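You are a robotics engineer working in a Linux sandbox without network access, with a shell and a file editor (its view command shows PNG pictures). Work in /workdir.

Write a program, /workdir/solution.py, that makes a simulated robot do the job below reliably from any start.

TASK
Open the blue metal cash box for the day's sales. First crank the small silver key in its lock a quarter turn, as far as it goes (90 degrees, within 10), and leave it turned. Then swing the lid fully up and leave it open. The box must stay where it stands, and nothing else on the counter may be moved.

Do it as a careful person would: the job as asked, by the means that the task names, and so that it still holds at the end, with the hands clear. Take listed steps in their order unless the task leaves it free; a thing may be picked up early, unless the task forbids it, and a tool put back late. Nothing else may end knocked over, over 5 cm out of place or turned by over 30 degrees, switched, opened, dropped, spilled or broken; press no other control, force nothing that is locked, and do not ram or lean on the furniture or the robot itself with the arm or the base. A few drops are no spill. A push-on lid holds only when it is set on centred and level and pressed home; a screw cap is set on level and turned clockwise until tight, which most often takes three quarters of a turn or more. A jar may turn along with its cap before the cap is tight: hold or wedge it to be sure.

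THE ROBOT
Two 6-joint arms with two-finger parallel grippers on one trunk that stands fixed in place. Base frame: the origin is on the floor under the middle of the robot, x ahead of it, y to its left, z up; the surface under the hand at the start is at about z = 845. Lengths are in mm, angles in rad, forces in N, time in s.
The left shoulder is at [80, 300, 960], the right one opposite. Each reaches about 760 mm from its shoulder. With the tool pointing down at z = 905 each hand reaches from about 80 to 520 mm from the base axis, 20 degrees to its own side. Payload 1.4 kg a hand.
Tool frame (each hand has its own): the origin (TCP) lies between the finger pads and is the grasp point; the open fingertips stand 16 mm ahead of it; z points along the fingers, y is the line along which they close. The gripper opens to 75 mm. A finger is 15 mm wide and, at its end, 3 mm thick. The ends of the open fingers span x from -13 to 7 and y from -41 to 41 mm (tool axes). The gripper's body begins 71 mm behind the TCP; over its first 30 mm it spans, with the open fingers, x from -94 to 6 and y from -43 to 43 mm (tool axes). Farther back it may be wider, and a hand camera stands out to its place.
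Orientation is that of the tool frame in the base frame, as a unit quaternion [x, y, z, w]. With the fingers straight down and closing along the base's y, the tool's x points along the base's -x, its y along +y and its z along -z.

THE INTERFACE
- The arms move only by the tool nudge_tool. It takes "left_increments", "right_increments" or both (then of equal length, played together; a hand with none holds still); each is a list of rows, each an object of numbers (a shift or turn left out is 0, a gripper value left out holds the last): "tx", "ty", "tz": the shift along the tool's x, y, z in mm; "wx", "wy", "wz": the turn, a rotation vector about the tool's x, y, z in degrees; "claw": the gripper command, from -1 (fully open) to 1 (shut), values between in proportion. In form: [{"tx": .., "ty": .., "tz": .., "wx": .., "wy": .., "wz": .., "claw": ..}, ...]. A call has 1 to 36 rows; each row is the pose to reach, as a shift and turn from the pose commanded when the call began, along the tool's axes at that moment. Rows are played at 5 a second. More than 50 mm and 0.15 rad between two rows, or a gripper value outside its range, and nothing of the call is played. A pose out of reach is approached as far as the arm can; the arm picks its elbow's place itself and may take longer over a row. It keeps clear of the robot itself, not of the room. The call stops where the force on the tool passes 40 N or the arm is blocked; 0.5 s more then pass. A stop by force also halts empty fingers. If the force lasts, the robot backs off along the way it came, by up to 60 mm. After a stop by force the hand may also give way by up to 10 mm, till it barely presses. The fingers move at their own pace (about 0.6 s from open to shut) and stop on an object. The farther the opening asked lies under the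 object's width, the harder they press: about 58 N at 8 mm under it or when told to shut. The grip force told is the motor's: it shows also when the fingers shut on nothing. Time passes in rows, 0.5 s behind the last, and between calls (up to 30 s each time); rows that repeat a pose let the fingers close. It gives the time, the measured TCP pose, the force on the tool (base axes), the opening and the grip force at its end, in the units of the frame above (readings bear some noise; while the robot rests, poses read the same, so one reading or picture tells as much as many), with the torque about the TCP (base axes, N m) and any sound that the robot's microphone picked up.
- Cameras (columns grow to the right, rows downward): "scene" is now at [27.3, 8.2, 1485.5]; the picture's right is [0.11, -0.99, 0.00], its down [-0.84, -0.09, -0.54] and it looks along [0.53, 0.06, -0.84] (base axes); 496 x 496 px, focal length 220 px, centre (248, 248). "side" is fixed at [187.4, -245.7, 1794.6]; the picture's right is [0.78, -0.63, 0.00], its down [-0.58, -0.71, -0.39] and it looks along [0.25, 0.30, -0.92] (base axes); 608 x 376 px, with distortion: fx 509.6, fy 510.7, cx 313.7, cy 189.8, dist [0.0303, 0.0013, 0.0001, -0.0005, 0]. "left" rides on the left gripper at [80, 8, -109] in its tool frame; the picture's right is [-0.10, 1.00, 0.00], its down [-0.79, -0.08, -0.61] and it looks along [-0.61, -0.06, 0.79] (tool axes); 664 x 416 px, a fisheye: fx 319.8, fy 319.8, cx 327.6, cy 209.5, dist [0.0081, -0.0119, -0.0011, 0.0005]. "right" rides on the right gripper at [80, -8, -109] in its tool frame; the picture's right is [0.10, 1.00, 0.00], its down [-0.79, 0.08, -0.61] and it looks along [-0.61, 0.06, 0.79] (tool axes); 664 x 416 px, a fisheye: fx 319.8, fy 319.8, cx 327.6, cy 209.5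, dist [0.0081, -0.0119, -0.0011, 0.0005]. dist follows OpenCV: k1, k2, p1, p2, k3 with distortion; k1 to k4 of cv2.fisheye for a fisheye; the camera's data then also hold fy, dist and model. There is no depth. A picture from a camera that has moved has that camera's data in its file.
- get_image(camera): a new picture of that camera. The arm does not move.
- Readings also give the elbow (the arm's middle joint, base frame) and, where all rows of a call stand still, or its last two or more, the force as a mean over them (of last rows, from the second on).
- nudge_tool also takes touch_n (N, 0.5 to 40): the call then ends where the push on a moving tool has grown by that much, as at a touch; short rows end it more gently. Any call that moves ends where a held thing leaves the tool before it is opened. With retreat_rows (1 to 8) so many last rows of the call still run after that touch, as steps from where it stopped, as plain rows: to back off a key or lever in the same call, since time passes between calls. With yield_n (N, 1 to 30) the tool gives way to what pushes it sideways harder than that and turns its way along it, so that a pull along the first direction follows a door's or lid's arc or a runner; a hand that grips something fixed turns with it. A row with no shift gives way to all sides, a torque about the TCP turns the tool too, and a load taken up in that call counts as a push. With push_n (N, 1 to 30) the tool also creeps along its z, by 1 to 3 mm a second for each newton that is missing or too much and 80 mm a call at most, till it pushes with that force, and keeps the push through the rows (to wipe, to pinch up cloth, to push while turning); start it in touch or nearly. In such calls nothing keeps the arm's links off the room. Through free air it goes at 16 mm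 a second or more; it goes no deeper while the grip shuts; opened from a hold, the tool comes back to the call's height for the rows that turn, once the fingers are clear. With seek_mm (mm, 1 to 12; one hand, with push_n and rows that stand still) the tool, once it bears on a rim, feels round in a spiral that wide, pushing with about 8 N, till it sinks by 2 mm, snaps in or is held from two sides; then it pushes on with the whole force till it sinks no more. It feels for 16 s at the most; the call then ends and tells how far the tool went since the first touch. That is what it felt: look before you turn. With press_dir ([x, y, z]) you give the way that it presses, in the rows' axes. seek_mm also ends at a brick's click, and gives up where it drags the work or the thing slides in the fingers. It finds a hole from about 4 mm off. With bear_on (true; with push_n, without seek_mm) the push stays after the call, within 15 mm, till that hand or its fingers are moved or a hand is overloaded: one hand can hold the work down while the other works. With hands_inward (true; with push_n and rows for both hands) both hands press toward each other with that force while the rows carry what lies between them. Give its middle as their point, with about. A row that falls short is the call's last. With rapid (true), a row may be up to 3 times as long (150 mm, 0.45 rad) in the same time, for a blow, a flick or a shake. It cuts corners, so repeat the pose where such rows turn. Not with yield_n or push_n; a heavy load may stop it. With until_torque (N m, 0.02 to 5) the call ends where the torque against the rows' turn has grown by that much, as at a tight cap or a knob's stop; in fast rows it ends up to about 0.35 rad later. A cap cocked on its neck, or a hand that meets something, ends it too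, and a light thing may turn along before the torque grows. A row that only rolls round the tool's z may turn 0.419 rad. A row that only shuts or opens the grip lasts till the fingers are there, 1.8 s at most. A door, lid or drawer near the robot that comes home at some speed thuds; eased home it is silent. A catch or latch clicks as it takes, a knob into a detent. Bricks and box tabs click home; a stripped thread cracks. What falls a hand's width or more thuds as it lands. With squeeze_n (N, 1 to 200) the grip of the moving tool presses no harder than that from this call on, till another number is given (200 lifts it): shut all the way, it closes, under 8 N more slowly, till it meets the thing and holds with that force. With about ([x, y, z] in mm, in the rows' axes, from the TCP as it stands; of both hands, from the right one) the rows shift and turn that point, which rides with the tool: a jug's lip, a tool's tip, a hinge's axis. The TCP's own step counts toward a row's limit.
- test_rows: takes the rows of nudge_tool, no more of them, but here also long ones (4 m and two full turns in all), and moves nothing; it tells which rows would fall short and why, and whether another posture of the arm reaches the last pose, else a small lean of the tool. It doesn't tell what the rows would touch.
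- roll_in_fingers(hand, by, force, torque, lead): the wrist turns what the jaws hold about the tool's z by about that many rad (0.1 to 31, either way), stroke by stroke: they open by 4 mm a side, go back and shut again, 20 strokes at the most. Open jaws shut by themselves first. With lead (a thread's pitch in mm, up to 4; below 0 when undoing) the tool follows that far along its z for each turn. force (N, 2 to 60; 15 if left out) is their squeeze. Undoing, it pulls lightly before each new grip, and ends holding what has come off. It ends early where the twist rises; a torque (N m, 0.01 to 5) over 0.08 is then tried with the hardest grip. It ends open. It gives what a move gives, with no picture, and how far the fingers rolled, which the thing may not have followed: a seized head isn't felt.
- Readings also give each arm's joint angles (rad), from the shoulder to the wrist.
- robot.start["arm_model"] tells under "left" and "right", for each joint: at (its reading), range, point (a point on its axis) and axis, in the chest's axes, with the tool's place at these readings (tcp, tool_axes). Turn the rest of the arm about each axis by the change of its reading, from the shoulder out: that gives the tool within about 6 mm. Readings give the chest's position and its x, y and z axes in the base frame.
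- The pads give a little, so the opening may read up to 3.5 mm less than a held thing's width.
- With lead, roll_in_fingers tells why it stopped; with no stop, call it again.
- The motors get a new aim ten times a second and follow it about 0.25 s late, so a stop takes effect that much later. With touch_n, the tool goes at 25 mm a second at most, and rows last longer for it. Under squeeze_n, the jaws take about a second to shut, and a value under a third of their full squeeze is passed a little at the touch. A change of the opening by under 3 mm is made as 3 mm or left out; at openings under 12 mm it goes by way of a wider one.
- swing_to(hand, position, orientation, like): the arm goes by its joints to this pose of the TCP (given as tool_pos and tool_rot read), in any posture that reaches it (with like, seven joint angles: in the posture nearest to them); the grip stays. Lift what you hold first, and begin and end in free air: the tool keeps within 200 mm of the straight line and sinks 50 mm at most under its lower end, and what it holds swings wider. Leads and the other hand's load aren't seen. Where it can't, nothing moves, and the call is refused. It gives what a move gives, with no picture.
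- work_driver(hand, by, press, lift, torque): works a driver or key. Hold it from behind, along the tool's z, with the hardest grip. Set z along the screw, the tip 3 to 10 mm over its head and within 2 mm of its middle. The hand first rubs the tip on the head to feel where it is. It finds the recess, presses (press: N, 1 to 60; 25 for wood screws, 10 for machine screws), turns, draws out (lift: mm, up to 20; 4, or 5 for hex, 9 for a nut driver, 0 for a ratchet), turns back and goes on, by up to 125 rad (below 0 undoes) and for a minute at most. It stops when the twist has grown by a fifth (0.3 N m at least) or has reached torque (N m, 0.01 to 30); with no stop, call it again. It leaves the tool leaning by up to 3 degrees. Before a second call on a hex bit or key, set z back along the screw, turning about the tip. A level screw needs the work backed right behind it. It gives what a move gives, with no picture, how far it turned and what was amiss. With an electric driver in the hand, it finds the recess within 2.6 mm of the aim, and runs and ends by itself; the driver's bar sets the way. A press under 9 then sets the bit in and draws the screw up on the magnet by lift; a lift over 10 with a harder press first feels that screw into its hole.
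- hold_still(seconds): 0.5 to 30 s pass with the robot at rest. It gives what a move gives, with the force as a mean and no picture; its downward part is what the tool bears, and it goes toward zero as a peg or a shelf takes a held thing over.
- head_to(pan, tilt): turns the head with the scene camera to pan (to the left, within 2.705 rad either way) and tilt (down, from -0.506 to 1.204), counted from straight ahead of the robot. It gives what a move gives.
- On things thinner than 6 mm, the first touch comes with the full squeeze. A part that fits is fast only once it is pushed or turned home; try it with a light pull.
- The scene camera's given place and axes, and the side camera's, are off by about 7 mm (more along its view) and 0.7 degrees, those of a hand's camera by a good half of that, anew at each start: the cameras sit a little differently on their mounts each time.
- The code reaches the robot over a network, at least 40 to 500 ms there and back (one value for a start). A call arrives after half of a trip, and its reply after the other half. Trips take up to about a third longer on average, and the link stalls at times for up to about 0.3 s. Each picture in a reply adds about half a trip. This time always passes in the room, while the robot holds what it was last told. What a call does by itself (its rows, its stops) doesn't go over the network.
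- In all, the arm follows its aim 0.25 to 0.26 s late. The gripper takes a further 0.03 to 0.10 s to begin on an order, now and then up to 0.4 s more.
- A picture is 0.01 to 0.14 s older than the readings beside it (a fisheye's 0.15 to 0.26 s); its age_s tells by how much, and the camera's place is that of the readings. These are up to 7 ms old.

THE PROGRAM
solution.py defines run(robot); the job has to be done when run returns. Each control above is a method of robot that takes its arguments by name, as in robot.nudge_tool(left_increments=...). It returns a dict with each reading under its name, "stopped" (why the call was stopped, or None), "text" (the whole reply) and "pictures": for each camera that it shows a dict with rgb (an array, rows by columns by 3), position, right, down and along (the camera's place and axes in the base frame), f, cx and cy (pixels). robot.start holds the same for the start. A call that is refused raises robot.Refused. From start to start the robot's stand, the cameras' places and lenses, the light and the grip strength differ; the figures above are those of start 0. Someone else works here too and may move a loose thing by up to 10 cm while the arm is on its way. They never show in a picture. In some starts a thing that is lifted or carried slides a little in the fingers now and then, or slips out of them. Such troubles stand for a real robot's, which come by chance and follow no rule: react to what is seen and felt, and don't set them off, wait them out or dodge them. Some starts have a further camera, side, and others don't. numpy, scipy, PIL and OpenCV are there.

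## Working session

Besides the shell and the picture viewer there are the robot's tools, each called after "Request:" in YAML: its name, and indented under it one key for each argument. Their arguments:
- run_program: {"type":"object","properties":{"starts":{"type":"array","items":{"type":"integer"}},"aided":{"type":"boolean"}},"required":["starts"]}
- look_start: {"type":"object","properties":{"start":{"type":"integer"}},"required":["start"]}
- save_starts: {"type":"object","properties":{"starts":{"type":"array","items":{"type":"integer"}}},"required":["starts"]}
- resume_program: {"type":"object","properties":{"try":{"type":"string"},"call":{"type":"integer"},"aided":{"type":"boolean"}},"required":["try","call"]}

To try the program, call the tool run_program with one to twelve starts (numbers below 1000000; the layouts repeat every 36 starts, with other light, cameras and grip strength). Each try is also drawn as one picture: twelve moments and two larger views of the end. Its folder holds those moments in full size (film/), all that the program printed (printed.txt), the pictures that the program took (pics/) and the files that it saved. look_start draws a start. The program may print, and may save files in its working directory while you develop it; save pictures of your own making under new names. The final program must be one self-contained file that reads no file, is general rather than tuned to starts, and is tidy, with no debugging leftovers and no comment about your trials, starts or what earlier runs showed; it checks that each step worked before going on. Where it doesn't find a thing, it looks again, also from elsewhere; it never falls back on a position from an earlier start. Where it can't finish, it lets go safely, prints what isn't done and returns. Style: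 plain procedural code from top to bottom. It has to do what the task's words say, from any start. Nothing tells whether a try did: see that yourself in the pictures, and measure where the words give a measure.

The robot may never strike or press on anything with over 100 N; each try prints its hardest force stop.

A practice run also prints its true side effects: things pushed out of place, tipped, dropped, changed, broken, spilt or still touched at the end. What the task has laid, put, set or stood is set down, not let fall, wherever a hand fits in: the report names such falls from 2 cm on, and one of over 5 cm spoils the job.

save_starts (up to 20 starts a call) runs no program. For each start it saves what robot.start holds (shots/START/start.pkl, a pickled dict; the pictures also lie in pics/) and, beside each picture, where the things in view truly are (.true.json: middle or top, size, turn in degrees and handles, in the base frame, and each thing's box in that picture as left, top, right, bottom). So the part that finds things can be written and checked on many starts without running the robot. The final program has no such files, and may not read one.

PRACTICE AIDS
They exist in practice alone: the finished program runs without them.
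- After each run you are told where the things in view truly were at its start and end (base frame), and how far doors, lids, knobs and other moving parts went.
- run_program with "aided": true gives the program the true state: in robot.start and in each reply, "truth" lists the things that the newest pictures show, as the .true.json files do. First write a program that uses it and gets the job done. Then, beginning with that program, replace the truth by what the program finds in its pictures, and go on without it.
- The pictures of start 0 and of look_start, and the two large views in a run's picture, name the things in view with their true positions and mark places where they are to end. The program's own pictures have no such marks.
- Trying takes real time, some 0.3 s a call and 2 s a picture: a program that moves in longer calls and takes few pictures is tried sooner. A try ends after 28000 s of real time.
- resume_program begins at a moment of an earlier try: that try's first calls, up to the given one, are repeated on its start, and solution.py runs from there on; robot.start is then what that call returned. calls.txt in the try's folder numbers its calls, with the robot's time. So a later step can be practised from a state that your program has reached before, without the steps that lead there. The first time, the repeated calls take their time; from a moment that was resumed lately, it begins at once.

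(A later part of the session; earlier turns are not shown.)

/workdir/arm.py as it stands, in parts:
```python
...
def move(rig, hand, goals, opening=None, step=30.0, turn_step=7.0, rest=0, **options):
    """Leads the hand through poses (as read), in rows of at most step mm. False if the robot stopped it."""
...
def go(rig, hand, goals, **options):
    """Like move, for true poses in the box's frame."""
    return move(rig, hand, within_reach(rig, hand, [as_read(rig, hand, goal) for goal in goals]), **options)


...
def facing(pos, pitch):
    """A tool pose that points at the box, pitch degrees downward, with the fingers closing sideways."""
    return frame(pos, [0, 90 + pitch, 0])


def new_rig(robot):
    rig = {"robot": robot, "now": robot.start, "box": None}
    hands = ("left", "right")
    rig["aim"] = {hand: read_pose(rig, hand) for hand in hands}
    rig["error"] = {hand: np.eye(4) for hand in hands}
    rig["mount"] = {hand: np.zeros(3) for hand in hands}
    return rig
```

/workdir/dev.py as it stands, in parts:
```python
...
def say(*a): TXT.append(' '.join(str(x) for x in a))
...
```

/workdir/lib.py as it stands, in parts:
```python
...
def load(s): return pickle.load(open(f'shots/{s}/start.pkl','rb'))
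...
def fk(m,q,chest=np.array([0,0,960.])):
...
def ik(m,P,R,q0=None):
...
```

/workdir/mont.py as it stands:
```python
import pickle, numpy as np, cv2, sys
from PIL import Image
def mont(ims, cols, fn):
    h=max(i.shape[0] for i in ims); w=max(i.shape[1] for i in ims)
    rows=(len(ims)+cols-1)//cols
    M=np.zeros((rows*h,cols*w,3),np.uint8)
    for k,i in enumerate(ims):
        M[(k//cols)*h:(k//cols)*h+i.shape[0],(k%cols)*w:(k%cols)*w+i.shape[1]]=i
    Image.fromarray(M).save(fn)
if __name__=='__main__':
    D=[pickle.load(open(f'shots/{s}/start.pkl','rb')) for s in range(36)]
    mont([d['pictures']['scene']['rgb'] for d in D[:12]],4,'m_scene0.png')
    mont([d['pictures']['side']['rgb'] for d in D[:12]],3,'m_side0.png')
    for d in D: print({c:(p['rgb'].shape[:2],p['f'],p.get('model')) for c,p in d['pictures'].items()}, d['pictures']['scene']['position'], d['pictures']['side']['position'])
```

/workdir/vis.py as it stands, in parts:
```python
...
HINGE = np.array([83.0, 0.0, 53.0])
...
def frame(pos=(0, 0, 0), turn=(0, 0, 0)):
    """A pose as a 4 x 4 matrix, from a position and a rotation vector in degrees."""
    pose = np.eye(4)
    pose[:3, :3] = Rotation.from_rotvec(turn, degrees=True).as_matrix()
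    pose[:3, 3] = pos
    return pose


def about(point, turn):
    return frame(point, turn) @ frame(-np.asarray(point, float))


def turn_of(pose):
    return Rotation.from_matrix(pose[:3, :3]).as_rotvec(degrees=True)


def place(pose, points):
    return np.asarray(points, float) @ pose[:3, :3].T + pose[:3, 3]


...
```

```bash
cd /workdir; ls runs runs/005_start4; cat runs/005_start4/log.txt; python -c "
from lib import *
d=load(4); 
import pprint
pprint.pprint(d['arm_model']['left'])
print(d.keys())
"
```

```text
runs:
003_start0
004_start1
004_start2
004_start3
004_start5
004_start6
004_start7
005_start4

runs/005_start4:
calls.txt
film
film.png
log.pkl
log.txt
pics
printed.txt
solution.py
start.pkl
#1 1.7  l true [-92.8 298.4 143.6] lag [1.  0.7 6.6] [-0.  -1.   0.1] F [ 0.5 -0.3 -1.3] T [0.0, -0.02, -0.05] o 74.9 0.2 q [ 0 23 75 83 90  0] 
True [ 3.6  3.9 -0.6]
#3 3.7  r true [ -86.6 -304.8  143. ] lag [0.4 1.2 7. ] [-0.  -1.   0.1] F [ 0.1  0.4 -1.6] T [-0.02, -0.02, 0.0] o 74.9 0.0 q [ 0 23 75 83 91  0] 
True [ 4.2  2.4 -4.1]
#5 7.3 go l true [-151.3    1.9  134.9] lag [ 1.3 -1.9  0.1] [-0.2 -0.4  0.4] F [-2.   4.4 -1.1] T [0.0, 0.07, -0.03] o 74.9 0.0 q [ 57  11  96  48 122  49] 
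   sight l True true [-141.7   11.9  130.4] z [  2.6 -49.9] roll 4.4 err [ 9.6 10.  -4.6] [ 4.2 -0.4 -0.8] key=-0.0 lid=-0.0 box=[468.0, 0.0, 873.0]
#7 9.4 go l true [-144.    -1.3   79.3] lag [-1.   1.4 -4.3] [1.1 0.1 0.3] F [-0.3 -0.5  1.6] T [-0.03, 0.03, -0.06] o 24.4 0.0 q [ 66   9 125   3 144  47] 
   sight l True true [-141.3   -4.5   78.7] z [  0.9 -25.6] roll -0.9 err [12.3  6.8 -5.2] [4.3 0.3 0.9] key=-0.0 lid=-0.0 box=[468.0, 0.0, 873.0]
#9 11.2 go l true [-136.6   -2.2   39.5] lag [-1.5  2.4 -3.2] [0.9 0.1 0.2] F [ 0.6 -1.1  1.9] T [0.01, 0.02, -0.06] o 24.4 0.0 q [ 70  24 140 -52 158  25] 
   sight l True true [-135.9   -4.2   37.8] z [ 2.1 -8.2] roll -1.6 err [12.9  4.9 -6.9] [3.5 0.3 1.7] key=-0.0 lid=-0.0 box=[468.0, 0.0, 873.0]
#11 13.2 go l true [-108.1    2.    36.4] lag [ 2.1 -2.1 -0.4] [-0.3 -0.1 -0.1] F [-2.6  1.6  1.3] T [0.05, 0.06, 0.02] o 24.4 0.0 q [ 65  28 141 -66 152  14] 
   sight l True true [-110.1    0.3   34.4] z [-0.3 -6.6] roll -0.0 err [11.   3.2 -8.8] [3.1 0.8 1.3] key=-0.0 lid=-0.0 box=[468.0, 0.0, 873.0]
#13 14.6 trim l true [-106.8   -0.7   34.7] lag [ 2.1 -1.3  0.6] [-0.1 -0.1  0. ] F [-1.9  2.4  2.5] T [-0.02, -0.03, 0.05] o 24.4 0.0 q [ 65  29 141 -68 152  13] 
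   sight l True true [-106.8   -1.    34.8] z [-0.2 -6.6] roll -0.4 err [10.9  3.  -8.8] [3.  1.3 1.3] key=-0.0 lid=-0.0 box=[468.0, 0.0, 873.0]
#15 16.0 trim l true [-106.3   -0.8   37. ] lag [ 2.3 -0.6 -0.6] [-0.  -0.1  0.2] F [-1.5  1.7  2. ] T [0.04, 0.0, 0.0] o 24.4 0.0 q [ 65  29 141 -69 152  12] 
   sight l True true [-106.1   -1.2   37.2] z [-0.3 -6.2] roll -0.1 err [11.2  2.6 -8.5] [3.  1.3 1.4] key=-0.0 lid=-0.0 box=[468.0, 0.0, 873.0]
#17 18.7 set_grip l true [-105.7   -0.9   37.1] lag [ 1.9 -0.9 -0.5] [ 0.2 -0.1 -0. ] F [-2.3  2.   0.6] T [-0.12, 0.03, 0.12] o 2.6 28.5 q [ 65  29 140 -69 152  12] 
   sight l True true [-106.1   -3.    37.2] z [ 0.8 -6.1] roll -0.3 err [10.8  0.5 -8.5] [3.1 1.3 2.2] key=1.0 lid=-0.0 box=[468.0, 1.0, 873.0]
#19 20.7 go l true [-106.9   -4.1   35.8] lag [0.8 0.5 0.2] [ 0.4 -0.1  0.6] F [-0.5  2.5  1.8] T [-0.04, 0.0, 0.09] o 2.6 28.6 q [ 67  32 136 -67 155  -7] 
   sight l True true [-106.2   -2.8   37. ] z [ 2.7 -5.4] roll 19.5 err [11.5  1.8 -7.2] [3.3 1.1 2.6] key=20.4 lid=-0.0 box=[468.0, 1.0, 873.0]
   peek key=20.4 lid=-0.0 box=[468.0, 1.0, 873.0]
#22 23.2 go l true [-106.1   -2.8   35.6] lag [-0.1 -0.9 -0.9] [ 0.5 -0.1  0.3] F [0.2 1.9 2.3] T [-0.05, 0.08, 0.05] o 2.6 28.5 q [ 68  36 132 -69 158 -28] 
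   sight l True true [-106.5   -3.3   36.3] z [ 4.4 -3.9] roll 39.4 err [11.   1.3 -6.6] [3.4 0.7 2.8] key=40.1 lid=-0.0 box=[468.0, 1.0, 873.0]
   peek key=40.1 lid=-0.0 box=[468.0, 1.0, 873.0]
#25 25.7 go l true [-106.5   -2.6   35.1] lag [ 0.4 -0.8 -1.6] [ 0.2 -0.   0.3] F [-0.2  3.2  2.8] T [0.0, 0.03, -0.12] o 2.6 28.7 q [ 69  42 128 -75 160 -51] 
   sight l True true [-108.2   -2.6   34.9] z [ 5.4 -2.2] roll 59.6 err [ 9.3  1.3 -6.7] [3.5 0.6 2.8] key=60.2 lid=-0.0 box=[468.0, 1.0, 873.0]
   peek key=60.2 lid=-0.0 box=[468.0, 1.0, 873.0]
#28 27.9 go l true [-107.3   -1.2   34.3] lag [ 1.1 -1.5 -1.9] [ 7.1 -0.3  0.2] F [-1.6  2.9  2.6] T [-0.04, 0.24, -0.05] o 2.6 28.6 q [ 69  46 126 -80 161 -67]  left hand out of reach, approached as far as the arm can: row 4 (row 4: the arm would meet the robot's body; short by 1.0 mm and 0.122 rad)
   sight l True true [-104.7   -4.    35. ] z [ 6.4 -1.5] roll 73.3 err [11.9 -1.5 -6.1] [4.2 1.1 3.2] key=73.1 lid=-0.0 box=[468.0, 1.0, 873.0]
   peek key=73.1 lid=-0.0 box=[468.0, 1.0, 873.0]
#31 29.4 go l true [-104.7   -4.    35. ] lag [-1.4  1.9 -3. ] [16.2  0.6  0. ] F [-1.7  2.2  3.3] T [-0.07, 0.18, -0.21] o 2.6 27.8 q [ 69  46 126 -80 161 -67]  left hand out of reach, approached as far as the arm can: row 1 (row 1: the arm would meet the robot's body; short by 2.0 mm and 0.087 rad)
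   sight l True true [-104.5   -4.2   35.1] z [ 6.7 -1.9] roll 73.4 err [12.1 -1.7 -5.9] [4.3 1.5 3.5] key=73.1 lid=-0.0 box=[468.0, 1.0, 873.0]
   peek key=73.1 lid=-0.0 box=[468.0, 1.0, 873.0]
#34 30.9 go l true [-104.5   -4.2   35.1] lag [-1.7  2.7 -3.4] [26.   1.4 -0.4] F [-2.8  3.5  3.1] T [-0.07, 0.17, -0.17] o 2.6 28.0 q [ 69  46 126 -80 161 -67]  left hand out of reach, approached as far as the arm can: row 1 (row 1: the arm would meet the robot's body; short by 0.0 mm and 0.087 rad)
   sight l True true [-104.7   -4.2   35.5] z [ 6.9 -2.4] roll 73.4 err [11.9 -1.7 -5.6] [4.3 2.  3.5] key=73.2 lid=-0.0 box=[468.0, 1.0, 873.0]
   peek key=73.2 lid=-0.0 box=[468.0, 1.0, 873.0]
#37 33.0 go l true [-103.8   -4.8   35.9] lag [-2.3  2.7 -3.8] [24.8  1.6 -0.8] F [ 0.  -2.2  0. ] T [0.12, 0.33, -0.19] o 2.6 30.3 q [ 69  46 126 -81 162 -60] 
#38 34.2 set_grip l true [-104.1   -5.7   34. ] lag [-2.   3.6 -1.9] [25.7  1.4 -0.7] F [ 0.1 -0.9 -0.5] T [-0.04, -0.02, 0.07] o 13.9 0.1 q [ 69  46 126 -81 162 -58] 
   sight l True true [-107.6   -3.7   34. ] z [ 6.2 -2.4] roll 63.4 err [ 8.4  0.3 -5.5] [3.8 2.3 2.4] key=64.6 lid=-0.0 box=[468.0, 1.0, 873.0]
#40 36.0 go l true [-134.7   -5.1   31.3] lag [-3.4  3.1  0.8] [25.3  1.  -0.3] F [ 1.8 -2.5 -1.4] T [-0.03, 0.02, -0.01] o 13.9 0.1 q [ 73  45 128 -77 166 -55] 
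   sight l True true [-133.4   -4.4   32.7] z [ 6.9 -2.7] roll 64.2 err [ 9.8  0.9 -4.2] [3.9 1.8 2.4] key=64.7 lid=-0.0 box=[468.0, 1.0, 873.0]
#42 40.1 go l true [-142.9   13.2   77.7] lag [ -2.2 -13.1   2.3] [25.7  1.8 -0.5] F [ 0.9 -3.  -1.4] T [-0.03, -0.06, 0.04] o 39.6 0.0 q [ 61   0 150 -35 135  49] 
   sight l True true [-142.2   13.    71.7] z [ -9.1 -18.8] roll -25.3 err [ 10.5   0.7 -10.2] [4.2 0.9 2.1] key=64.7 lid=-0.0 box=[468.0, 1.0, 873.0]
#44 41.9 go l true [-153.9  107.1   54.8] lag [-5.7 43.  65.2] [25.5  1.5 -0.2] F [-0.4 -4.2 -2.7] T [0.02, 0.01, 0.05] o 39.6 0.0 q [ 49 -18 169 -40 123  43]  left hand out of reach, approached as far as the arm can: row 4 (row 4: the arm would meet the robot's body; short by 11.0 mm and 0.0 rad)
#45 46.6 go r true [-64.1 -23.1 162.2] lag [2.6 3.7 0.1] [ 0.1 -0.5 -0.2] F [-2.4 -4.5 -1.5] T [-0.01, 0.06, 0.06] o 20.5 0.2 q [ 47  14  92  39 103 -51] 
   sight r True true [-58.6 -32.3 157.2] z [ 13.5 -54.3] roll -91.2 err [ 5.5 -9.1 -5.1] [-1.5  1.  -0.6] key=64.7 lid=-0.0 box=[468.0, 1.0, 873.0]
#47 48.5 go r true [-37.6  -9.7 129.5] lag [ 1.   2.  -2.7] [0.1 0.  0.3] F [1.3 1.8 1.2] T [-0.05, 0.04, -0.06] o 20.5 0.0 q [ 47  19  92  32 103 -51] 
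   sight r True true [-36.9  -9.9 128.6] z [ 14.8 -52.9] roll -90.0 err [ 6.2 -9.3 -5.9] [-1.6  1.6 -0.4] key=64.7 lid=-0.0 box=[468.0, 1.0, 873.0]
#49 50.3 go r true [-24.8  -1.9 110.2] lag [ 2.   0.6 -3.3] [-0.2  0.1  0.1] F [-1.1 -1.4  0.1] T [-0.02, 0.04, -0.03] o 20.5 0.0 q [ 47  23  92  28 103 -52] 
   sight r True true [-23.9  -0.  109. ] z [ 15.6 -51.8] roll -89.9 err [ 7.1 -7.4 -7.1] [-1.2  1.3  0.1] key=64.7 lid=-0.0 box=[468.0, 1.0, 873.0]
#51 53.0 set_grip r true [-22.2   0.8 109.2] lag [ 0.3 -0.2 -3.5] [-0.4  0.4  0.2] F [-2.5 -2.8 -0.3] T [0.01, -0.1, 0.01] o 5.9 23.9 q [ 47  23  92  27 103 -52] 
   sight r True true [-22.1   1.4 109.1] z [ 15.7 -51.4] roll -89.7 err [ 7.2 -6.8 -7.2] [-1.2  1.3  0.1] key=64.7 lid=-0.0 box=[468.0, 1.0, 873.0]
#53 54.8 go r true [-20.    0.3 112.4] lag [ 7.6 -1.6 11.7] [ 0.1 -2.  -0.5] F [-4.2 -2.3 -4.9] T [0.06, -0.11, -0.11] o 5.9 23.0 q [ 46  25  85  35 100 -52] 
   peek key=64.7 lid=1.5 box=[468.0, 1.0, 873.0]
#57 57.1 go r true [-12.4  -0.3 123.6] lag [13.2 -1.2 15.7] [ 0.3 -3.  -0.4] F [-5.5 -3.8 -5.5] T [0.11, -0.04, -0.11] o 5.9 23.3 q [ 44  28  77  42  98 -52] 
   peek key=64.7 lid=8.3 box=[468.0, 1.0, 873.0]
#61 59.5 go r true [  1.1  -0.9 139.4] lag [15.3 -0.5 12.5] [ 0.6 -3.4 -0.1] F [-7.4 -4.1 -5.2] T [0.06, -0.01, -0.13] o 5.9 23.3 q [ 43  32  67  50  97 -52] 
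   peek key=64.7 lid=18.7 box=[468.0, 1.0, 873.0]
#65 61.6 set_grip r true [  2.2  -0.6 139.8] lag [14.2 -0.8 12.1] [ 0.6 -3.2 -0.5] F [-6.3 -3.4 -4.2] T [0.06, -0.02, -0.07] o 20.1 0.6 q [ 43  32  67  50  96 -53] 
#66 63.7 go r true [ -2.1  -8.1 166.2] lag [ 4.  -1.  10.8] [ 0.4 -1.7 -0.2] F [-0.2  1.1 -1.4] T [0.08, 0.11, -0.01] o 19.8 0.1 q [ 43  29  65  53  97 -53]  heard: thud
   peek key=64.7 lid=-0.0 box=[468.0, 1.0, 873.0]
{'at': [0.00541, 0.46722, 0.0, 1.62543, 1.04475, 1.57848, -0.00367],
 'axis': [[0.0, 0.0, -1.0],
          [0.0053, 1.0, 0.0],
          [0.0, 0.0, 0.0],
          [0.0053, 1.0, 0.0],
          [0.0053, 1.0, 0.0],
          [1.0, -0.0053, 0.0041],
          [-0.0042, -0.0076, 1.0]],
 'point': [[60.0, 300.0, -40.9],
           [80.0, 299.9, 0.0],
           [80.0, 299.9, 0.0],
           [198.9, 299.2, 235.7],
           [441.2, 297.9, 165.6],
           [481.0, 297.8, 91.7],
           [441.7, 298.2, 56.3]],
 'range': [[-2.58309, 3.01942],
           [-1.53589, 2.05949],
           [0.0, 0.0],
           [0.03491, 3.05433],
           [-1.53589, 1.53589],
           [0.03491, 3.10669],
           [-2.05949, 2.05949]],
 'slides': [False, False, False, False, False, False, False],
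 'tcp': [398.2, 299.6, -74.9],
 'tool_axes': [[-1.0, 0.0089, -0.0041],
               [0.0089, 0.9999, 0.0076],
               [0.0042, 0.0076, -1.0]]}
dict_keys(['stopped', 'text', 'clock', 'left_tool_pos', 'left_tool_rot', 'left_ft_force', 'left_wrist_torque', 'left_opening', 'left_grasp_force', 'left_joint angles', 'left_elbow', 'right_tool_pos', 'right_tool_rot', 'right_ft_force', 'right_wrist_torque', 'right_opening', 'right_grasp_force', 'right_joint angles', 'right_elbow', 'chest position', 'chest axes', 'head pan, tilt', 'pictures', 'arm_model'])
```

View /workdir/start0/pics/000_side.png

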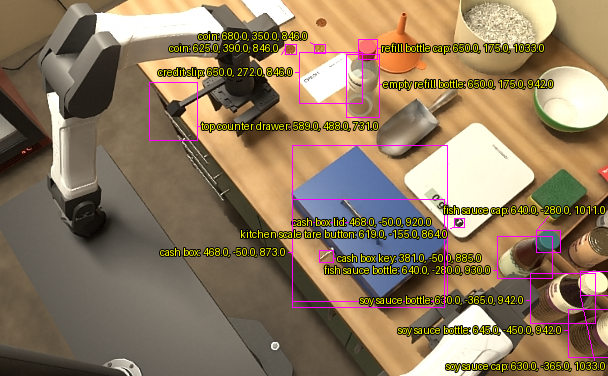

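View /workdir/runs/005_start4/film.png

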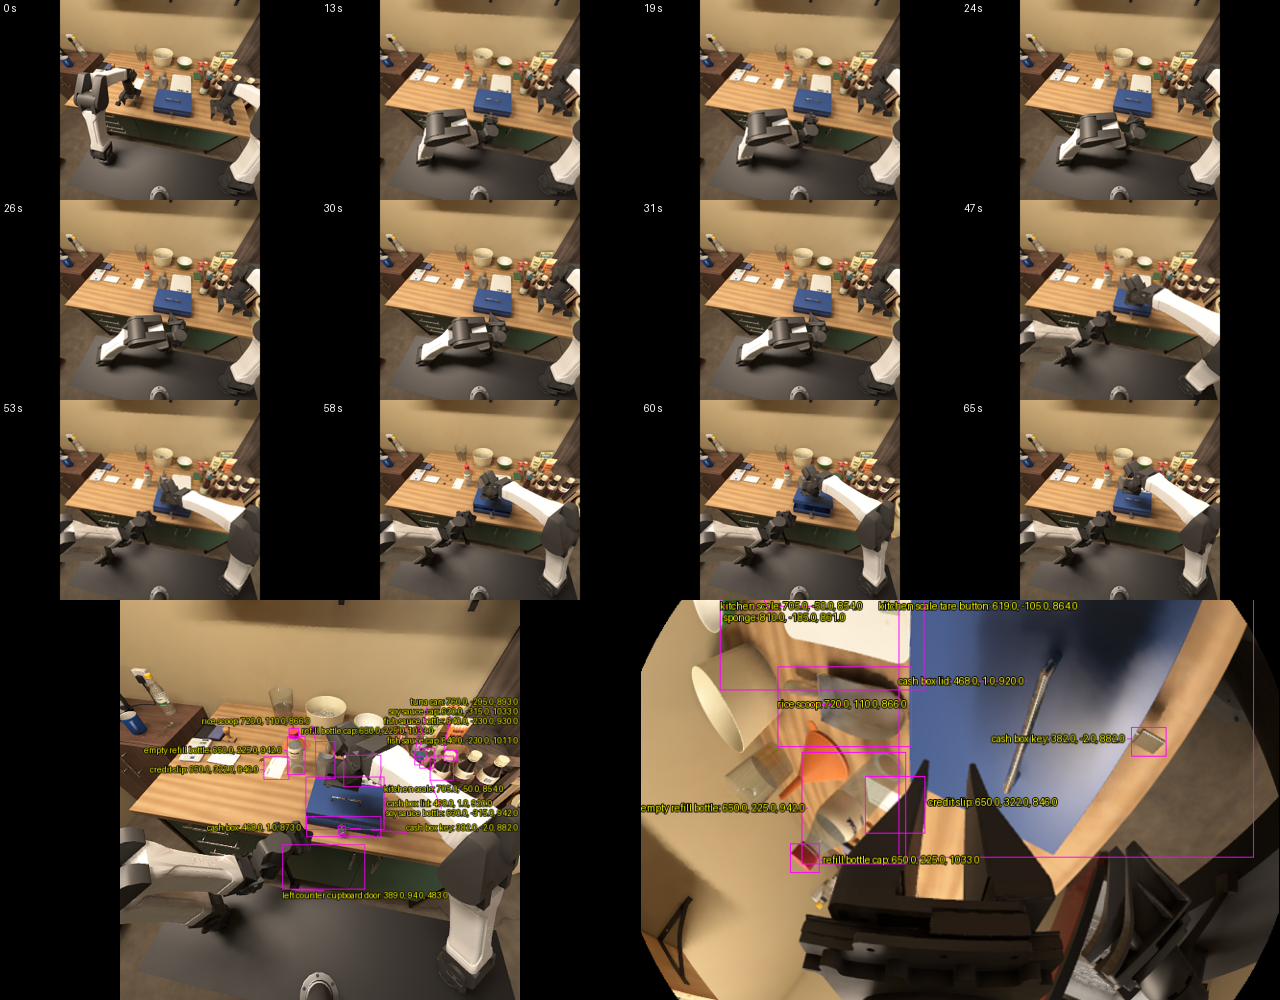

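```bash
cd /workdir; cat > job.py <<'EOF'


def rows_for(rig, hand, path):
    rows = []
    for pose in path:
        change = np.linalg.inv(rig["aim"][hand]) @ pose
        rows.append(dict(zip(("tx", "ty", "tz", "wx", "wy", "wz"), np.r_[change[:3, 3], turn_of(change)].tolist())))
    return rows


def run(robot):
    import itertools
    rig = new_rig(robot)
    rig["box"] = frame([468, 0, 845])
    h = "left"
    move(rig, h, [frame([-10, 0, 110]) @ rig["aim"][h]], rest=1)
    go(rig, h, [facing([-150, 150, 155], 60), facing([-150, 0, 135], 50), facing([-145, 0, 75], 25)], rest=1)
    out = []
    for x, y, z, pitch, yaw in itertools.product((340, 355, 370), (-50, 0), (865, 880, 895), (0, 8, 16, 24), (0, -12)):
        base = frame([x, y, z], [0, 0, yaw]) @ facing([0, 0, 0], pitch)
        path = [base @ frame(turn=[0, 0, a]) for a in (0, 30, 50, 60, 70, 80, 90, 100, 110)]
        r = robot.test_rows(left_increments=rows_for(rig, h, path))
        out.append(((x, y, z, pitch, yaw), r["text"]))
    pickle.dump(out, open("tests.pkl", "wb"))
    say(r)
EOF
cat vis.py arm.py job.py dev.py > solution.py
```

```text
(no output)
```

Request:
run_program:
  starts: [4]
  aided: true

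```text
start 4: the program ran to its end; ended at 33 s after 146 calls; force stops 0; side effects: none; picture: runs/006_start4/film.png
truly, at the start (base frame, mm): cash box key middle [381.0, 0.0, 885.0], turned to -0.0 degrees (shut 0.0, open 90.0); cash box lid middle [468.0, 0.0, 920.0], turned to -0.0 degrees (shut 0.0, open 100.0); soy sauce bottle middle [630.0, -315.0, 942.0], turned -160.0 degrees; fish sauce bottle middle [640.0, -230.0, 930.0], turned -50.0 degrees; credit slip middle [650.0, 322.0, 846.0], its own corners [[585.0, 286.0, 845.0], [712.0, 282.0, 845.0], [715.0, 358.0, 845.0], [588.0, 362.0, 845.0]], 100% lying open; empty refill bottle middle [650.0, 225.0, 942.0], turned -90.0 degrees; soy sauce bottle middle [645.0, -400.0, 942.0], turned 70.0 degrees; soy sauce cap middle [630.0, -315.0, 1033.0], turned -160.0 degrees; fish sauce cap middle [640.0, -230.0, 1011.0], turned -50.0 degrees; kitchen scale tare button middle [619.0, -105.0, 864.0], slid to -0.0 (shut 0.0, open 2.0); soy sauce bottle middle [635.0, -480.0, 942.0], turned 25.0 degrees; coin middle [680.0, 400.0, 846.0], turned -40.0 degrees; refill bottle cap middle [650.0, 225.0, 1033.0], turned -90.0 degrees; soy sauce cap middle [645.0, -400.0, 1033.0], turned 70.0 degrees; cash box middle [468.0, 0.0, 873.0], turned -90.0 degrees; soy sauce cap middle [635.0, -480.0, 1033.0], turned 25.0 degrees
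truly, at the end (base frame, mm): cash box key middle [381.0, 0.0, 885.0], turned to -0.0 degrees (shut 0.0, open 90.0); cash box lid middle [468.0, 0.0, 920.0], turned to -0.0 degrees (shut 0.0, open 100.0); cash box middle [468.0, 0.0, 873.0], turned -90.0 degrees; soy sauce bottle middle [630.0, -315.0, 942.0], turned -160.0 degrees; fish sauce bottle middle [640.0, -230.0, 930.0], turned -50.0 degrees; soy sauce bottle middle [645.0, -400.0, 942.0], turned 70.0 degrees; soy sauce cap middle [630.0, -315.0, 1033.0], turned -160.0 degrees; fish sauce cap middle [640.0, -230.0, 1011.0], turned -50.0 degrees; kitchen scale tare button middle [619.0, -105.0, 864.0], slid to -0.0 (shut 0.0, open 2.0); soy sauce bottle middle [635.0, -480.0, 942.0], turned 25.0 degrees; soy sauce cap middle [645.0, -400.0, 1033.0], turned 70.0 degrees; soy sauce cap middle [635.0, -480.0, 1033.0], turned 25.0 degrees; tuna can middle [760.0, -295.0, 893.0], turned -165.0 degrees; spicy tuna can middle [763.0, -380.0, 893.0], turned -30.0 degrees; kitchen scale middle [705.0, -50.0, 854.0], turned -90.0 degrees; empty refill bottle middle [650.0, 225.0, 942.0], turned -90.0 degrees
truly, parts that move: cash box key turns from 0 (shut) to 90 (open) degrees: -0 at the start, -0 to -0 on the way, -0 at the end; cash box lid turns from 0 (shut) to 100 (open) degrees: -0 at the start, -0 to -0 on the way, -0 at the end; kitchen scale tare button slides from 0 (shut) to 2 (open) mm: -0 at the start, -0 to -0 on the way, -0 at the end
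```

```bash
cd /workdir; tail -1 runs/006_start4/log.txt | cut -c1-1200; python -c "
import pickle,re
o=pickle.load(open('runs/006_start4/tests.pkl','rb'))
print(o[0]); print(o[-1])
A=(0, 30, 50, 60, 70, 80, 90, 100, 110)
import collections
D=collections.defaultdict(list)
for k,t in o:
    m=re.findall(r'row (\d+)',t)
    why='B' if 'body' in t else 'J' if m else ''
    D[(k[4],k[1],k[0],k[2])].append((str(A[int(m[0])-1]) if m else 'ok')+why)
for k in sorted(D): print(k,D[k])
"
```

```text
{'stopped': None, 'text': 'every row is in reach', 'every row is in reach': '', 'truth': [{'name': 'cash box key', 'centre': [381.0, 0.0, 885.0], 'moves': 'turns', 'axis': [1.0, 0.0, 0.0], 'pivot': [390.0, 0.0, 880.0], 'now': -0.0, 'shut_open': [0.0, 90.0]}, {'name': 'cash box lid', 'centre': [468.0, 0.0, 920.0], 'moves': 'turns', 'axis': [0.0, 1.0, 0.0], 'pivot': [551.0, 0.0, 898.0], 'now': -0.0, 'shut_open': [0.0, 100.0]}, {'name': 'cash box', 'centre': [468.0, 0.0, 873.0], 'size': [250.0, 173.0, 56.0], 'yaw': -90.0, 'tilt': 0, 'foot_top_z': [845.0, 901.0]}, {'name': 'soy sauce bottle', 'centre': [630.0, -315.0, 942.0], 'size': [60.0, 60.0, 194.0], 'yaw': -160.0, 'tilt': 0, 'foot_top_z': [845.0, 1039.0]}, {'name': 'fish sauce bottle', 'centre': [640.0, -230.0, 930.0], 'size': [54.0, 54.0, 170.0], 'yaw': -50.0, 'tilt': 0, 'foot_top_z': [845.0, 1015.0]}, {'name': 'soy sauce bottle', 'centre': [645.0, -400.0, 942.0], 'size': [60.0, 60.0, 194.0], 'yaw': 70.0, 'tilt': 0, 'foot_top_z': [845.0, 1039.0]}, {'name': 'soy sauce cap', 'centre': [630.0, -315.0, 1033.0], 'size': [33.0, 33.0, 18.0], 'yaw': -160.0, 'tilt': 0, 'foot_top_z': [1024.0, 1042.0]}, {'name': 'fish sauce cap', 'centre': 
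((340, -50, 865, 0, 0), "left hand would fall short: row 2, 3, 4, 5, 6, 7, 8, 9 (row 2: the arm would meet the robot's body; short by 0.0 mm and 0.105 rad; no clear posture reaches the last pose from here; it does with the tool turned by [0.0, 0.244, 0.087] rad about the base axes)")
((370, 0, 895, 24, -12), 'every row is in reach')
(-12, -50, 340, 865) ['30B', '100B', 'ok', 'ok']
(-12, -50, 340, 880) ['60B', 'ok', 'ok', 'ok']
(-12, -50, 340, 895) ['80B', 'ok', 'ok', 'ok']
(-12, -50, 355, 865) ['30B', '100B', 'ok', 'ok']
(-12, -50, 355, 880) ['60B', 'ok', 'ok', 'ok']
(-12, -50, 355, 895) ['80B', 'ok', 'ok', 'ok']
(-12, -50, 370, 865) ['30B', '100B', 'ok', 'ok']
(-12, -50, 370, 880) ['60B', 'ok', 'ok', 'ok']
(-12, -50, 370, 895) ['90B', 'ok', 'ok', 'ok']
(-12, 0, 340, 865) ['0J', '100B', 'ok', 'ok']
(-12, 0, 340, 880) ['0J', 'ok', 'ok', 'ok']
(-12, 0, 340, 895) ['80J', 'ok', 'ok', 'ok']
(-12, 0, 355, 865) ['0J', '100B', 'ok', 'ok']
(-12, 0, 355, 880) ['0J', 'ok', 'ok', 'ok']
(-12, 0, 355, 895) ['90J', 'ok', 'ok', 'ok']
(-12, 0, 370, 865) ['0J', '100B', 'ok', 'ok']
(-12, 0, 370, 880) ['0J', 'ok', 'ok', 'ok']
(-12, 0, 370, 895) ['90J', 'ok', 'ok', 'ok']
(0, -50, 340, 865) ['30B', '100B', 'ok', 'ok']
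(0, -50, 340, 880) ['60B', 'ok', 'ok', 'ok']
(0, -50, 340, 895) ['80B', 'ok', 'ok', 'ok']
(0, -50, 355, 865) ['30B', '100B', 'ok', 'ok']
(0, -50, 355, 880) ['60B', 'ok', 'ok', 'ok']
(0, -50, 355, 895) ['80B', 'ok', 'ok', 'ok']
(0, -50, 370, 865) ['50B', 'ok', 'ok', 'ok']
(0, -50, 370, 880) ['70B', 'ok', 'ok', 'ok']
(0, -50, 370, 895) ['90B', 'ok', 'ok', 'ok']
(0, 0, 340, 865) ['50B', '100B', 'ok', 'ok']
(0, 0, 340, 880) ['60B', 'ok', 'ok', 'ok']
(0, 0, 340, 895) ['80B', 'ok', 'ok', 'ok']
(0, 0, 355, 865) ['50B', '100B', 'ok', 'ok']
(0, 0, 355, 880) ['60B', 'ok', 'ok', 'ok']
(0, 0, 355, 895) ['80B', 'ok', 'ok', 'ok']
(0, 0, 370, 865) ['30B', '110B', 'ok', 'ok']
(0, 0, 370, 880) ['60B', 'ok', 'ok', 'ok']
(0, 0, 370, 895) ['90B', 'ok', 'ok', 'ok']
```

```bash
cd /workdir; cat > t.py <<'EOF'
from tl import *
m=load(4)['arm_model']
def fork(lid,depth=20,heading=-65,pitch=0,u=118):
    S=about(HINGE,[0,lid,0]); h,p=np.radians([heading,pitch])
    z=np.array([np.cos(h)*np.cos(p),np.sin(h)*np.cos(p),-np.sin(p)])
    x=np.cross(S[:3,2],z); x/=np.linalg.norm(x)
    T=frame(place(S,[83-u,125,66.5])+depth*z); T[:3,:3]=np.c_[x,np.cross(z,x),z]; return T
for heading,pitch in [(-65,0),(-60,10),(-55,10),(-70,15)]:
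  print('heading',heading,pitch)
  for b in [(468,-50),(468,0),(518,0)]:
    q=np.radians([20,20,0,120,-30,150,-40])
    for lid,d in [(28,-45),(28,20),(50,20),(75,20),(100,20),(100,-50)]:
        T=frame([*b,845])@fork(lid,d,heading,pitch)
        q,e=ik(m['left'],T[:3,3],T[:3,:3],q)
        _,_,pts=fk(m['left'],q)
        print(b,lid,d,np.degrees(q)[[0,1,3,4,5,6]].round(),round(e,1),'J4',pts[4]-[*b,845],'J5',pts[5]-[*b,845],'cam',place(T,[80,8,-109])-[*b,845])
EOF
python t.py
```

```text
heading -65 0
(468, -50) 28 -45 [ 11.  16. 153. -79.  36. -64.] 0.0 J4 [-212.8  313.3  139.4] J5 [-140.   299.7  178.9] cam [-11.5 296.5  92.8]
(468, -50) 28 20 [ 20.  22. 143. -75.  45. -64.] 0.0 J4 [-182.1  266.4  139.4] J5 [-112.6  240.8  178.9] cam [ 16.  237.6  92.8]
(468, -50) 50 20 [ 17.  18. 131. -60.  42. -43.] 0.0 J4 [-142.1  266.9  184.3] J5 [-71.4 244.9 223.8] cam [ 34.5 231.1  98.8]
(468, -50) 75 20 [ 14.  25. 114. -48.  39. -16.] 0.0 J4 [-79.6 269.8 212.7] J5 [ -7.6 252.3 252.2] cam [ 55.4 218.5  96. ]
(468, -50) 100 20 [ 11.  37.  93. -41.  36.  11.] 0.0 J4 [-10.1 274.8 210.1] J5 [ 62.7 261.1 249.6] cam [ 72.4 202.5  86.8]
(468, -50) 100 -50 [  3.  30. 105. -46.  28.  11.] 0.0 J4 [-40.9 328.7 210.1] J5 [ 33.1 324.6 249.6] cam [ 42.9 266.   86.8]
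(468, 0) 28 -45 [  0.  15. 154. -80.  25. -64.] 0.0 J4 [-214.1  299.7  139.4] J5 [-140.   299.7  178.9] cam [-11.5 296.5  92.8]
(468, 0) 28 20 [ 11.  20. 146. -76.  36. -64.] 0.0 J4 [-185.2  255.3  139.4] J5 [-112.6  240.8  178.9] cam [ 16.  237.6  92.8]
(468, 0) 50 20 [  9.  16. 134. -61.  34. -43.] 0.0 J4 [-144.5  256.8  184.3] J5 [-71.4 244.9 223.8] cam [ 34.5 231.1  98.8]
(468, 0) 75 20 [  7.  23. 116. -49.  32. -16.] 0.0 J4 [-81.1 261.  212.7] J5 [ -7.6 252.3 252.2] cam [ 55.4 218.5  96. ]
(468, 0) 100 20 [  5.  36.  96. -42.  30.  11.] 0.0 J4 [-11.2 267.1 210.1] J5 [ 62.7 261.1 249.6] cam [ 72.4 202.5  86.8]
(468, 0) 100 -50 [ -3.  30. 105. -46.  22.  11.] 0.0 J4 [-40.9 320.4 210.1] J5 [ 33.1 324.6 249.6] cam [ 42.9 266.   86.8]
(518, 0) 28 -45 [  0.  22. 142. -74.  25. -64.] 0.0 J4 [-214.1  299.7  139.4] J5 [-140.   299.7  178.9] cam [-11.5 296.5  92.8]
(518, 0) 28 20 [ 10.  27. 134. -71.  35. -64.] 0.0 J4 [-185.6  253.2  139.4] J5 [-112.6  240.8  178.9] cam [ 16.  237.6  92.8]
(518, 0) 50 20 [  8.  25. 122. -56.  33. -43.] 0.0 J4 [-144.7  255.3  184.3] J5 [-71.4 244.9 223.8] cam [ 34.5 231.1  98.8]
(518, 0) 75 20 [  6.  32. 102. -44.  31. -16.] 0.0 J4 [-81.2 260.  212.7] J5 [ -7.6 252.3 252.2] cam [ 55.4 218.5  96. ]
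(518, 0) 100 20 [  4.  46.  77. -34.  29.  11.] 0.0 J4 [-11.2 266.5 210.1] J5 [ 62.7 261.1 249.6] cam [ 72.4 202.5  86.8]
(518, 0) 100 -50 [ -3.  40.  89. -39.  22.  11.] 0.0 J4 [-40.9 320.8 210.1] J5 [ 33.1 324.6 249.6] cam [ 42.9 266.   86.8]
heading -60 10
(468, -50) 28 -45 [ 15.   1. 151. -47.  46. -76.] 0.0 J4 [-221.6  300.7  192.6] J5 [-142.8  280.   212.9] cam [-26.8 298.3 122.1]
(468, -50) 28 20 [ 23.  13. 141. -51.  54. -73.] 0.0 J4 [-186.6  255.3  179.3] J5 [-112.3  223.6  201.9] cam [  5.2 242.9 110.8]
(468, -50) 50 20 [ 20.  12. 128. -37.  51. -55.] 0.0 J4 [-147.3  254.1  223.8] J5 [-71.2 226.2 245.7] cam [ 24.4 240.1 119. ]
(468, -50) 75 20 [ 16.  20. 110. -26.  47. -31.] 0.0 J4 [-86.3 255.5 253.6] J5 [ -8.3 232.7 274.4] cam [ 47.9 230.3 115.9]
(468, -50) 100 20 [ 13.  33.  90. -19.  44.  -5.] 0.0 J4 [-17.5 261.2 254. ] J5 [ 62.1 243.2 273.6] cam [ 66.  213.  103.1]
(468, -50) 100 -50 [  6.  23. 102. -18.  37.  -8.] 0.0 J4 [-52.6 312.4 268.8] J5 [ 29.2 303.9 285.4] cam [ 31.5 272.7 115.3]
(468, 0) 28 -45 [  4.  -2. 152. -42.  35. -80.] 0.0 J4 [-222.6  287.1  196.9] J5 [-140.2  281.6  212.3] cam [-26.8 298.3 122.1]
(468, 0) 28 20 [ 14.  10. 144. -50.  45. -76.] 0.0 J4 [-189.7  244.5  181.5] J5 [-110.7  224.6  201.6] cam [  5.2 242.9 110.8]
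(468, 0) 50 20 [ 12.   9. 131. -35.  43. -57.] 0.0 J4 [-149.6  244.2  226.1] J5 [-69.7 227.1 245.4] cam [ 24.4 240.1 119. ]
(468, 0) 75 20 [  9.  17. 113. -24.  40. -34.] 0.0 J4 [-87.7 246.9 255.8] J5 [ -6.8 233.6 274.1] cam [ 47.9 230.3 115.9]
(468, 0) 100 20 [  7.  31.  93. -17.  38.  -7.] 0.0 J4 [-18.1 253.6 256.3] J5 [ 63.5 244.1 273.2] cam [ 66.  213.  103.1]
(468, 0) 100 -50 [ -1.  22. 102. -14.  31. -11.] 0.0 J4 [-51.7 304.1 272.6] J5 [ 31.3 305.2 284.7] cam [ 31.5 272.7 115.3]
(518, 0) 28 -45 [  3.   8. 141. -41.  35. -81.] 0.0 J4 [-222.5  286.4  197.3] J5 [-140.   281.7  212.2] cam [-26.8 298.3 122.1]
(518, 0) 28 20 [ 12.  18. 133. -46.  43. -77.] 0.0 J4 [-190.1  242.   182.1] J5 [-110.3  224.9  201.5] cam [  5.2 242.9 110.8]
(518, 0) 50 20 [ 11.  18. 119. -32.  42. -58.] 0.0 J4 [-149.8  242.3  226.6] J5 [-69.4 227.3 245.4] cam [ 24.4 240.1 119. ]
(518, 0) 75 20 [  8.  27.  99. -20.  39. -34.] 0.0 J4 [-87.8 245.6 256.3] J5 [ -6.6 233.8 274. ] cam [ 47.9 230.3 115.9]
(518, 0) 100 20 [  6.  42.  74. -10.  37.  -8.] 0.0 J4 [-18.1 252.8 256.6] J5 [ 63.7 244.2 273.2] cam [ 66.  213.  103.1]
(518, 0) 100 -50 [ -1.  33.  86.  -9.  31. -11.] 0.0 J4 [-51.8 304.2 272.6] J5 [ 31.3 305.2 284.7] cam [ 31.5 272.7 115.3]
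heading -55 10
(468, -50) 28 -45 [ 18.  -1. 153. -50.  54. -75.] 0.0 J4 [-234.4  292.4  189.6] J5 [-157.7  267.1  212.3] cam [-41.2 296.7 123.8]
(468, -50) 28 20 [ 25.  12. 142. -53.  61. -73.] 0.0 J4 [-194.6  248.4  177.2] J5 [-121.9  213.9  201.1] cam [ -4.5 244.2 112.5]
(468, -50) 50 20 [ 22.  11. 130. -39.  58. -55.] 0.0 J4 [-156.4  247.2  221.4] J5 [-81.7 216.9 244.8] cam [ 16.  240.9 121.2]
(468, -50) 75 20 [ 18.  18. 113. -28.  54. -31.] 0.0 J4 [-96.5 249.2 251.4] J5 [-19.6 224.4 274. ] cam [ 40.8 229.5 117.1]
(468, -50) 100 20 [ 14.  31.  94. -21.  50.  -3.] 0.0 J4 [-28.2 256.2 252.3] J5 [ 50.6 236.9 273.9] cam [ 59.1 208.7 103.1]
(468, -50) 100 -50 [  8.  20. 107. -22.  44.  -6.] 0.0 J4 [-68.8 304.9 266.2] J5 [ 12.2 294.2 285.8] cam [ 19.6 265.1 115.3]
(468, 0) 28 -45 [  7.  -4. 155. -46.  43. -78.] 0.0 J4 [-236.8  278.5  192.6] J5 [-155.7  268.5  211.9] cam [-41.2 296.7 123.8]
(468, 0) 28 20 [ 17.   9. 146. -52.  52. -75.] 0.0 J4 [-198.3  237.7  178.7] J5 [-120.7  214.8  201. ] cam [ -4.5 244.2 112.5]
(468, 0) 50 20 [ 14.   8. 133. -38.  50. -57.] 0.0 J4 [-159.2  237.4  223. ] J5 [-80.5 217.8 244.6] cam [ 16.  240.9 121.2]
(468, 0) 75 20 [ 11.  16. 115. -27.  47. -33.] 0.0 J4 [-98.4 240.5 253.1] J5 [-18.4 225.3 273.8] cam [ 40.8 229.5 117.1]
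(468, 0) 100 20 [  8.  29.  96. -21.  44.  -5.] 0.0 J4 [-29.2 248.6 254. ] J5 [ 51.7 237.7 273.6] cam [ 59.1 208.7 103.1]
(468, 0) 100 -50 [  1.  19. 107. -19.  37.  -8.] 0.0 J4 [-68.6 296.2 269. ] J5 [ 13.7 295.4 285.4] cam [ 19.6 265.1 115.3]
(518, 0) 28 -45 [  6.   7. 144. -46.  42. -79.] 0.0 J4 [-236.9  277.   193. ] J5 [-155.5  268.7  211.9] cam [-41.2 296.7 123.8]
(518, 0) 28 20 [ 14.  17. 135. -49.  50. -76.] 0.0 J4 [-199.   234.8  179.3] J5 [-120.3  215.1  200.9] cam [ -4.5 244.2 112.5]
(518, 0) 50 20 [ 12.  17. 121. -35.  48. -58.] 0.0 J4 [-159.6  235.1  223.4] J5 [-80.2 218.  244.5] cam [ 16.  240.9 121.2]
(518, 0) 75 20 [ 10.  25. 102. -23.  46. -34.] 0.0 J4 [-98.5 239.  253.5] J5 [-18.2 225.4 273.8] cam [ 40.8 229.5 117.1]
(518, 0) 100 20 [  7.  40.  79. -14.  43.  -6.] 0.0 J4 [-29.3 247.6 254.3] J5 [ 51.8 237.8 273.6] cam [ 59.1 208.7 103.1]
(518, 0) 100 -50 [  1.  29.  92. -15.  37.  -8.] 0.0 J4 [-68.6 296.1 269.1] J5 [ 13.7 295.4 285.4] cam [ 19.6 265.1 115.3]
heading -70 15
(468, -50) 28 -45 [ 10.   1. 139. -22.  33. -88.] 0.0 J4 [-184.3  309.9  228.6] J5 [-101.7  295.3  228.6] cam [  2.5 297.4 132.9]
(468, -50) 28 20 [ 20.  11. 134. -33.  42. -81.] 0.0 J4 [-162.9  262.4  205.6] J5 [-84.1 234.4 213.3] cam [ 24.  238.4 116.1]
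(468, -50) 50 20 [ 17.  13. 120. -19.  40. -62.] 0.0 J4 [-121.3  259.8  250.5] J5 [-41.4 234.9 256.7] cam [ 40.9 239.4 124.6]
(468, -50) 75 20 [ 15.  23.  99.  -7.  37. -41.] 0.0 J4 [-58.3 259.2 279.8] J5 [ 22.9 238.3 283.9] cam [ 62.8 235.4 123.7]
(468, -50) 100 20 [ 12.  37.  77.   3.  35. -18.] 0.0 J4 [ 11.3 261.9 280.6] J5 [ 93.5 244.7 282.3] cam [ 81.2 225.7 112.2]
(468, -50) 100 -50 [  5.  30.  83.  10.  29. -24.] 0.0 J4 [ -9.3 317.  305.1] J5 [ 74.1 310.2 298.4] cam [ 58.1 289.2 130.4]
(468, 0) 28 -45 [  0.  -0. 138. -10.  25. -99.] 0.0 J4 [-178.6  298.7  239. ] J5 [-95.9 298.4 225. ] cam [  2.5 297.4 132.9]
(468, 0) 28 20 [ 11.   8. 136. -27.  34. -87.] 0.0 J4 [-163.1  252.   211.1] J5 [-80.7 236.1 212. ] cam [ 24.  238.4 116.1]
(468, 0) 50 20 [ 10.  11. 121. -13.  33. -68.] 0.0 J4 [-120.8  250.6  255.8] J5 [-38.1 236.5 255.3] cam [ 40.9 239.4 124.6]
(468, 0) 75 20 [  8.  21. 101.  -2.  31. -46.] 0.0 J4 [-57.2 251.2 285. ] J5 [ 26.  239.8 282.4] cam [ 62.8 235.4 123.7]
(468, 0) 100 20 [  6.  36.  78.   8.  30. -23.] 0.0 J4 [ 13.1 255.  285.6] J5 [ 96.4 246.2 280.8] cam [ 81.2 225.7 112.2]
(468, 0) 100 -50 [ -1.  30.  80.  20.  24. -33.] 0.0 J4 [ -3.8 310.4 312.9] J5 [ 78.3 312.6 295.3] cam [ 58.1 289.2 130.4]
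(518, 0) 28 -45 [  0.  10. 126.  -9.  25. -99.] 0.0 J4 [-178.6  298.7  239.1] J5 [-95.8 298.4 225. ] cam [  2.5 297.4 132.9]
(518, 0) 28 20 [ 10.  18. 124. -23.  33. -88.] 0.0 J4 [-162.7  250.2  212.3] J5 [-79.9 236.4 211.6] cam [ 24.  238.4 116.1]
(518, 0) 50 20 [  9.  20. 108.  -9.  32. -69.] 0.0 J4 [-120.5  249.1  256.8] J5 [-37.5 236.8 255. ] cam [ 40.9 239.4 124.6]
(518, 0) 75 20 [  7.  31.  85.   4.  31. -47.] 0.0 J4 [-56.8 250.2 285.8] J5 [ 26.4 240.1 282.2] cam [ 62.8 235.4 123.7]
(518, 0) 100 20 [  6.  50.  54.  18.  29. -23.] 0.0 J4 [ 13.4 254.4 286.2] J5 [ 96.7 246.4 280.6] cam [ 81.2 225.7 112.2]
(518, 0) 100 -50 [ -1.  44.  59.  28.  24. -32.] 0.0 J4 [ -3.9 310.5 312.7] J5 [ 78.2 312.5 295.4] cam [ 58.1 289.2 130.4]
```

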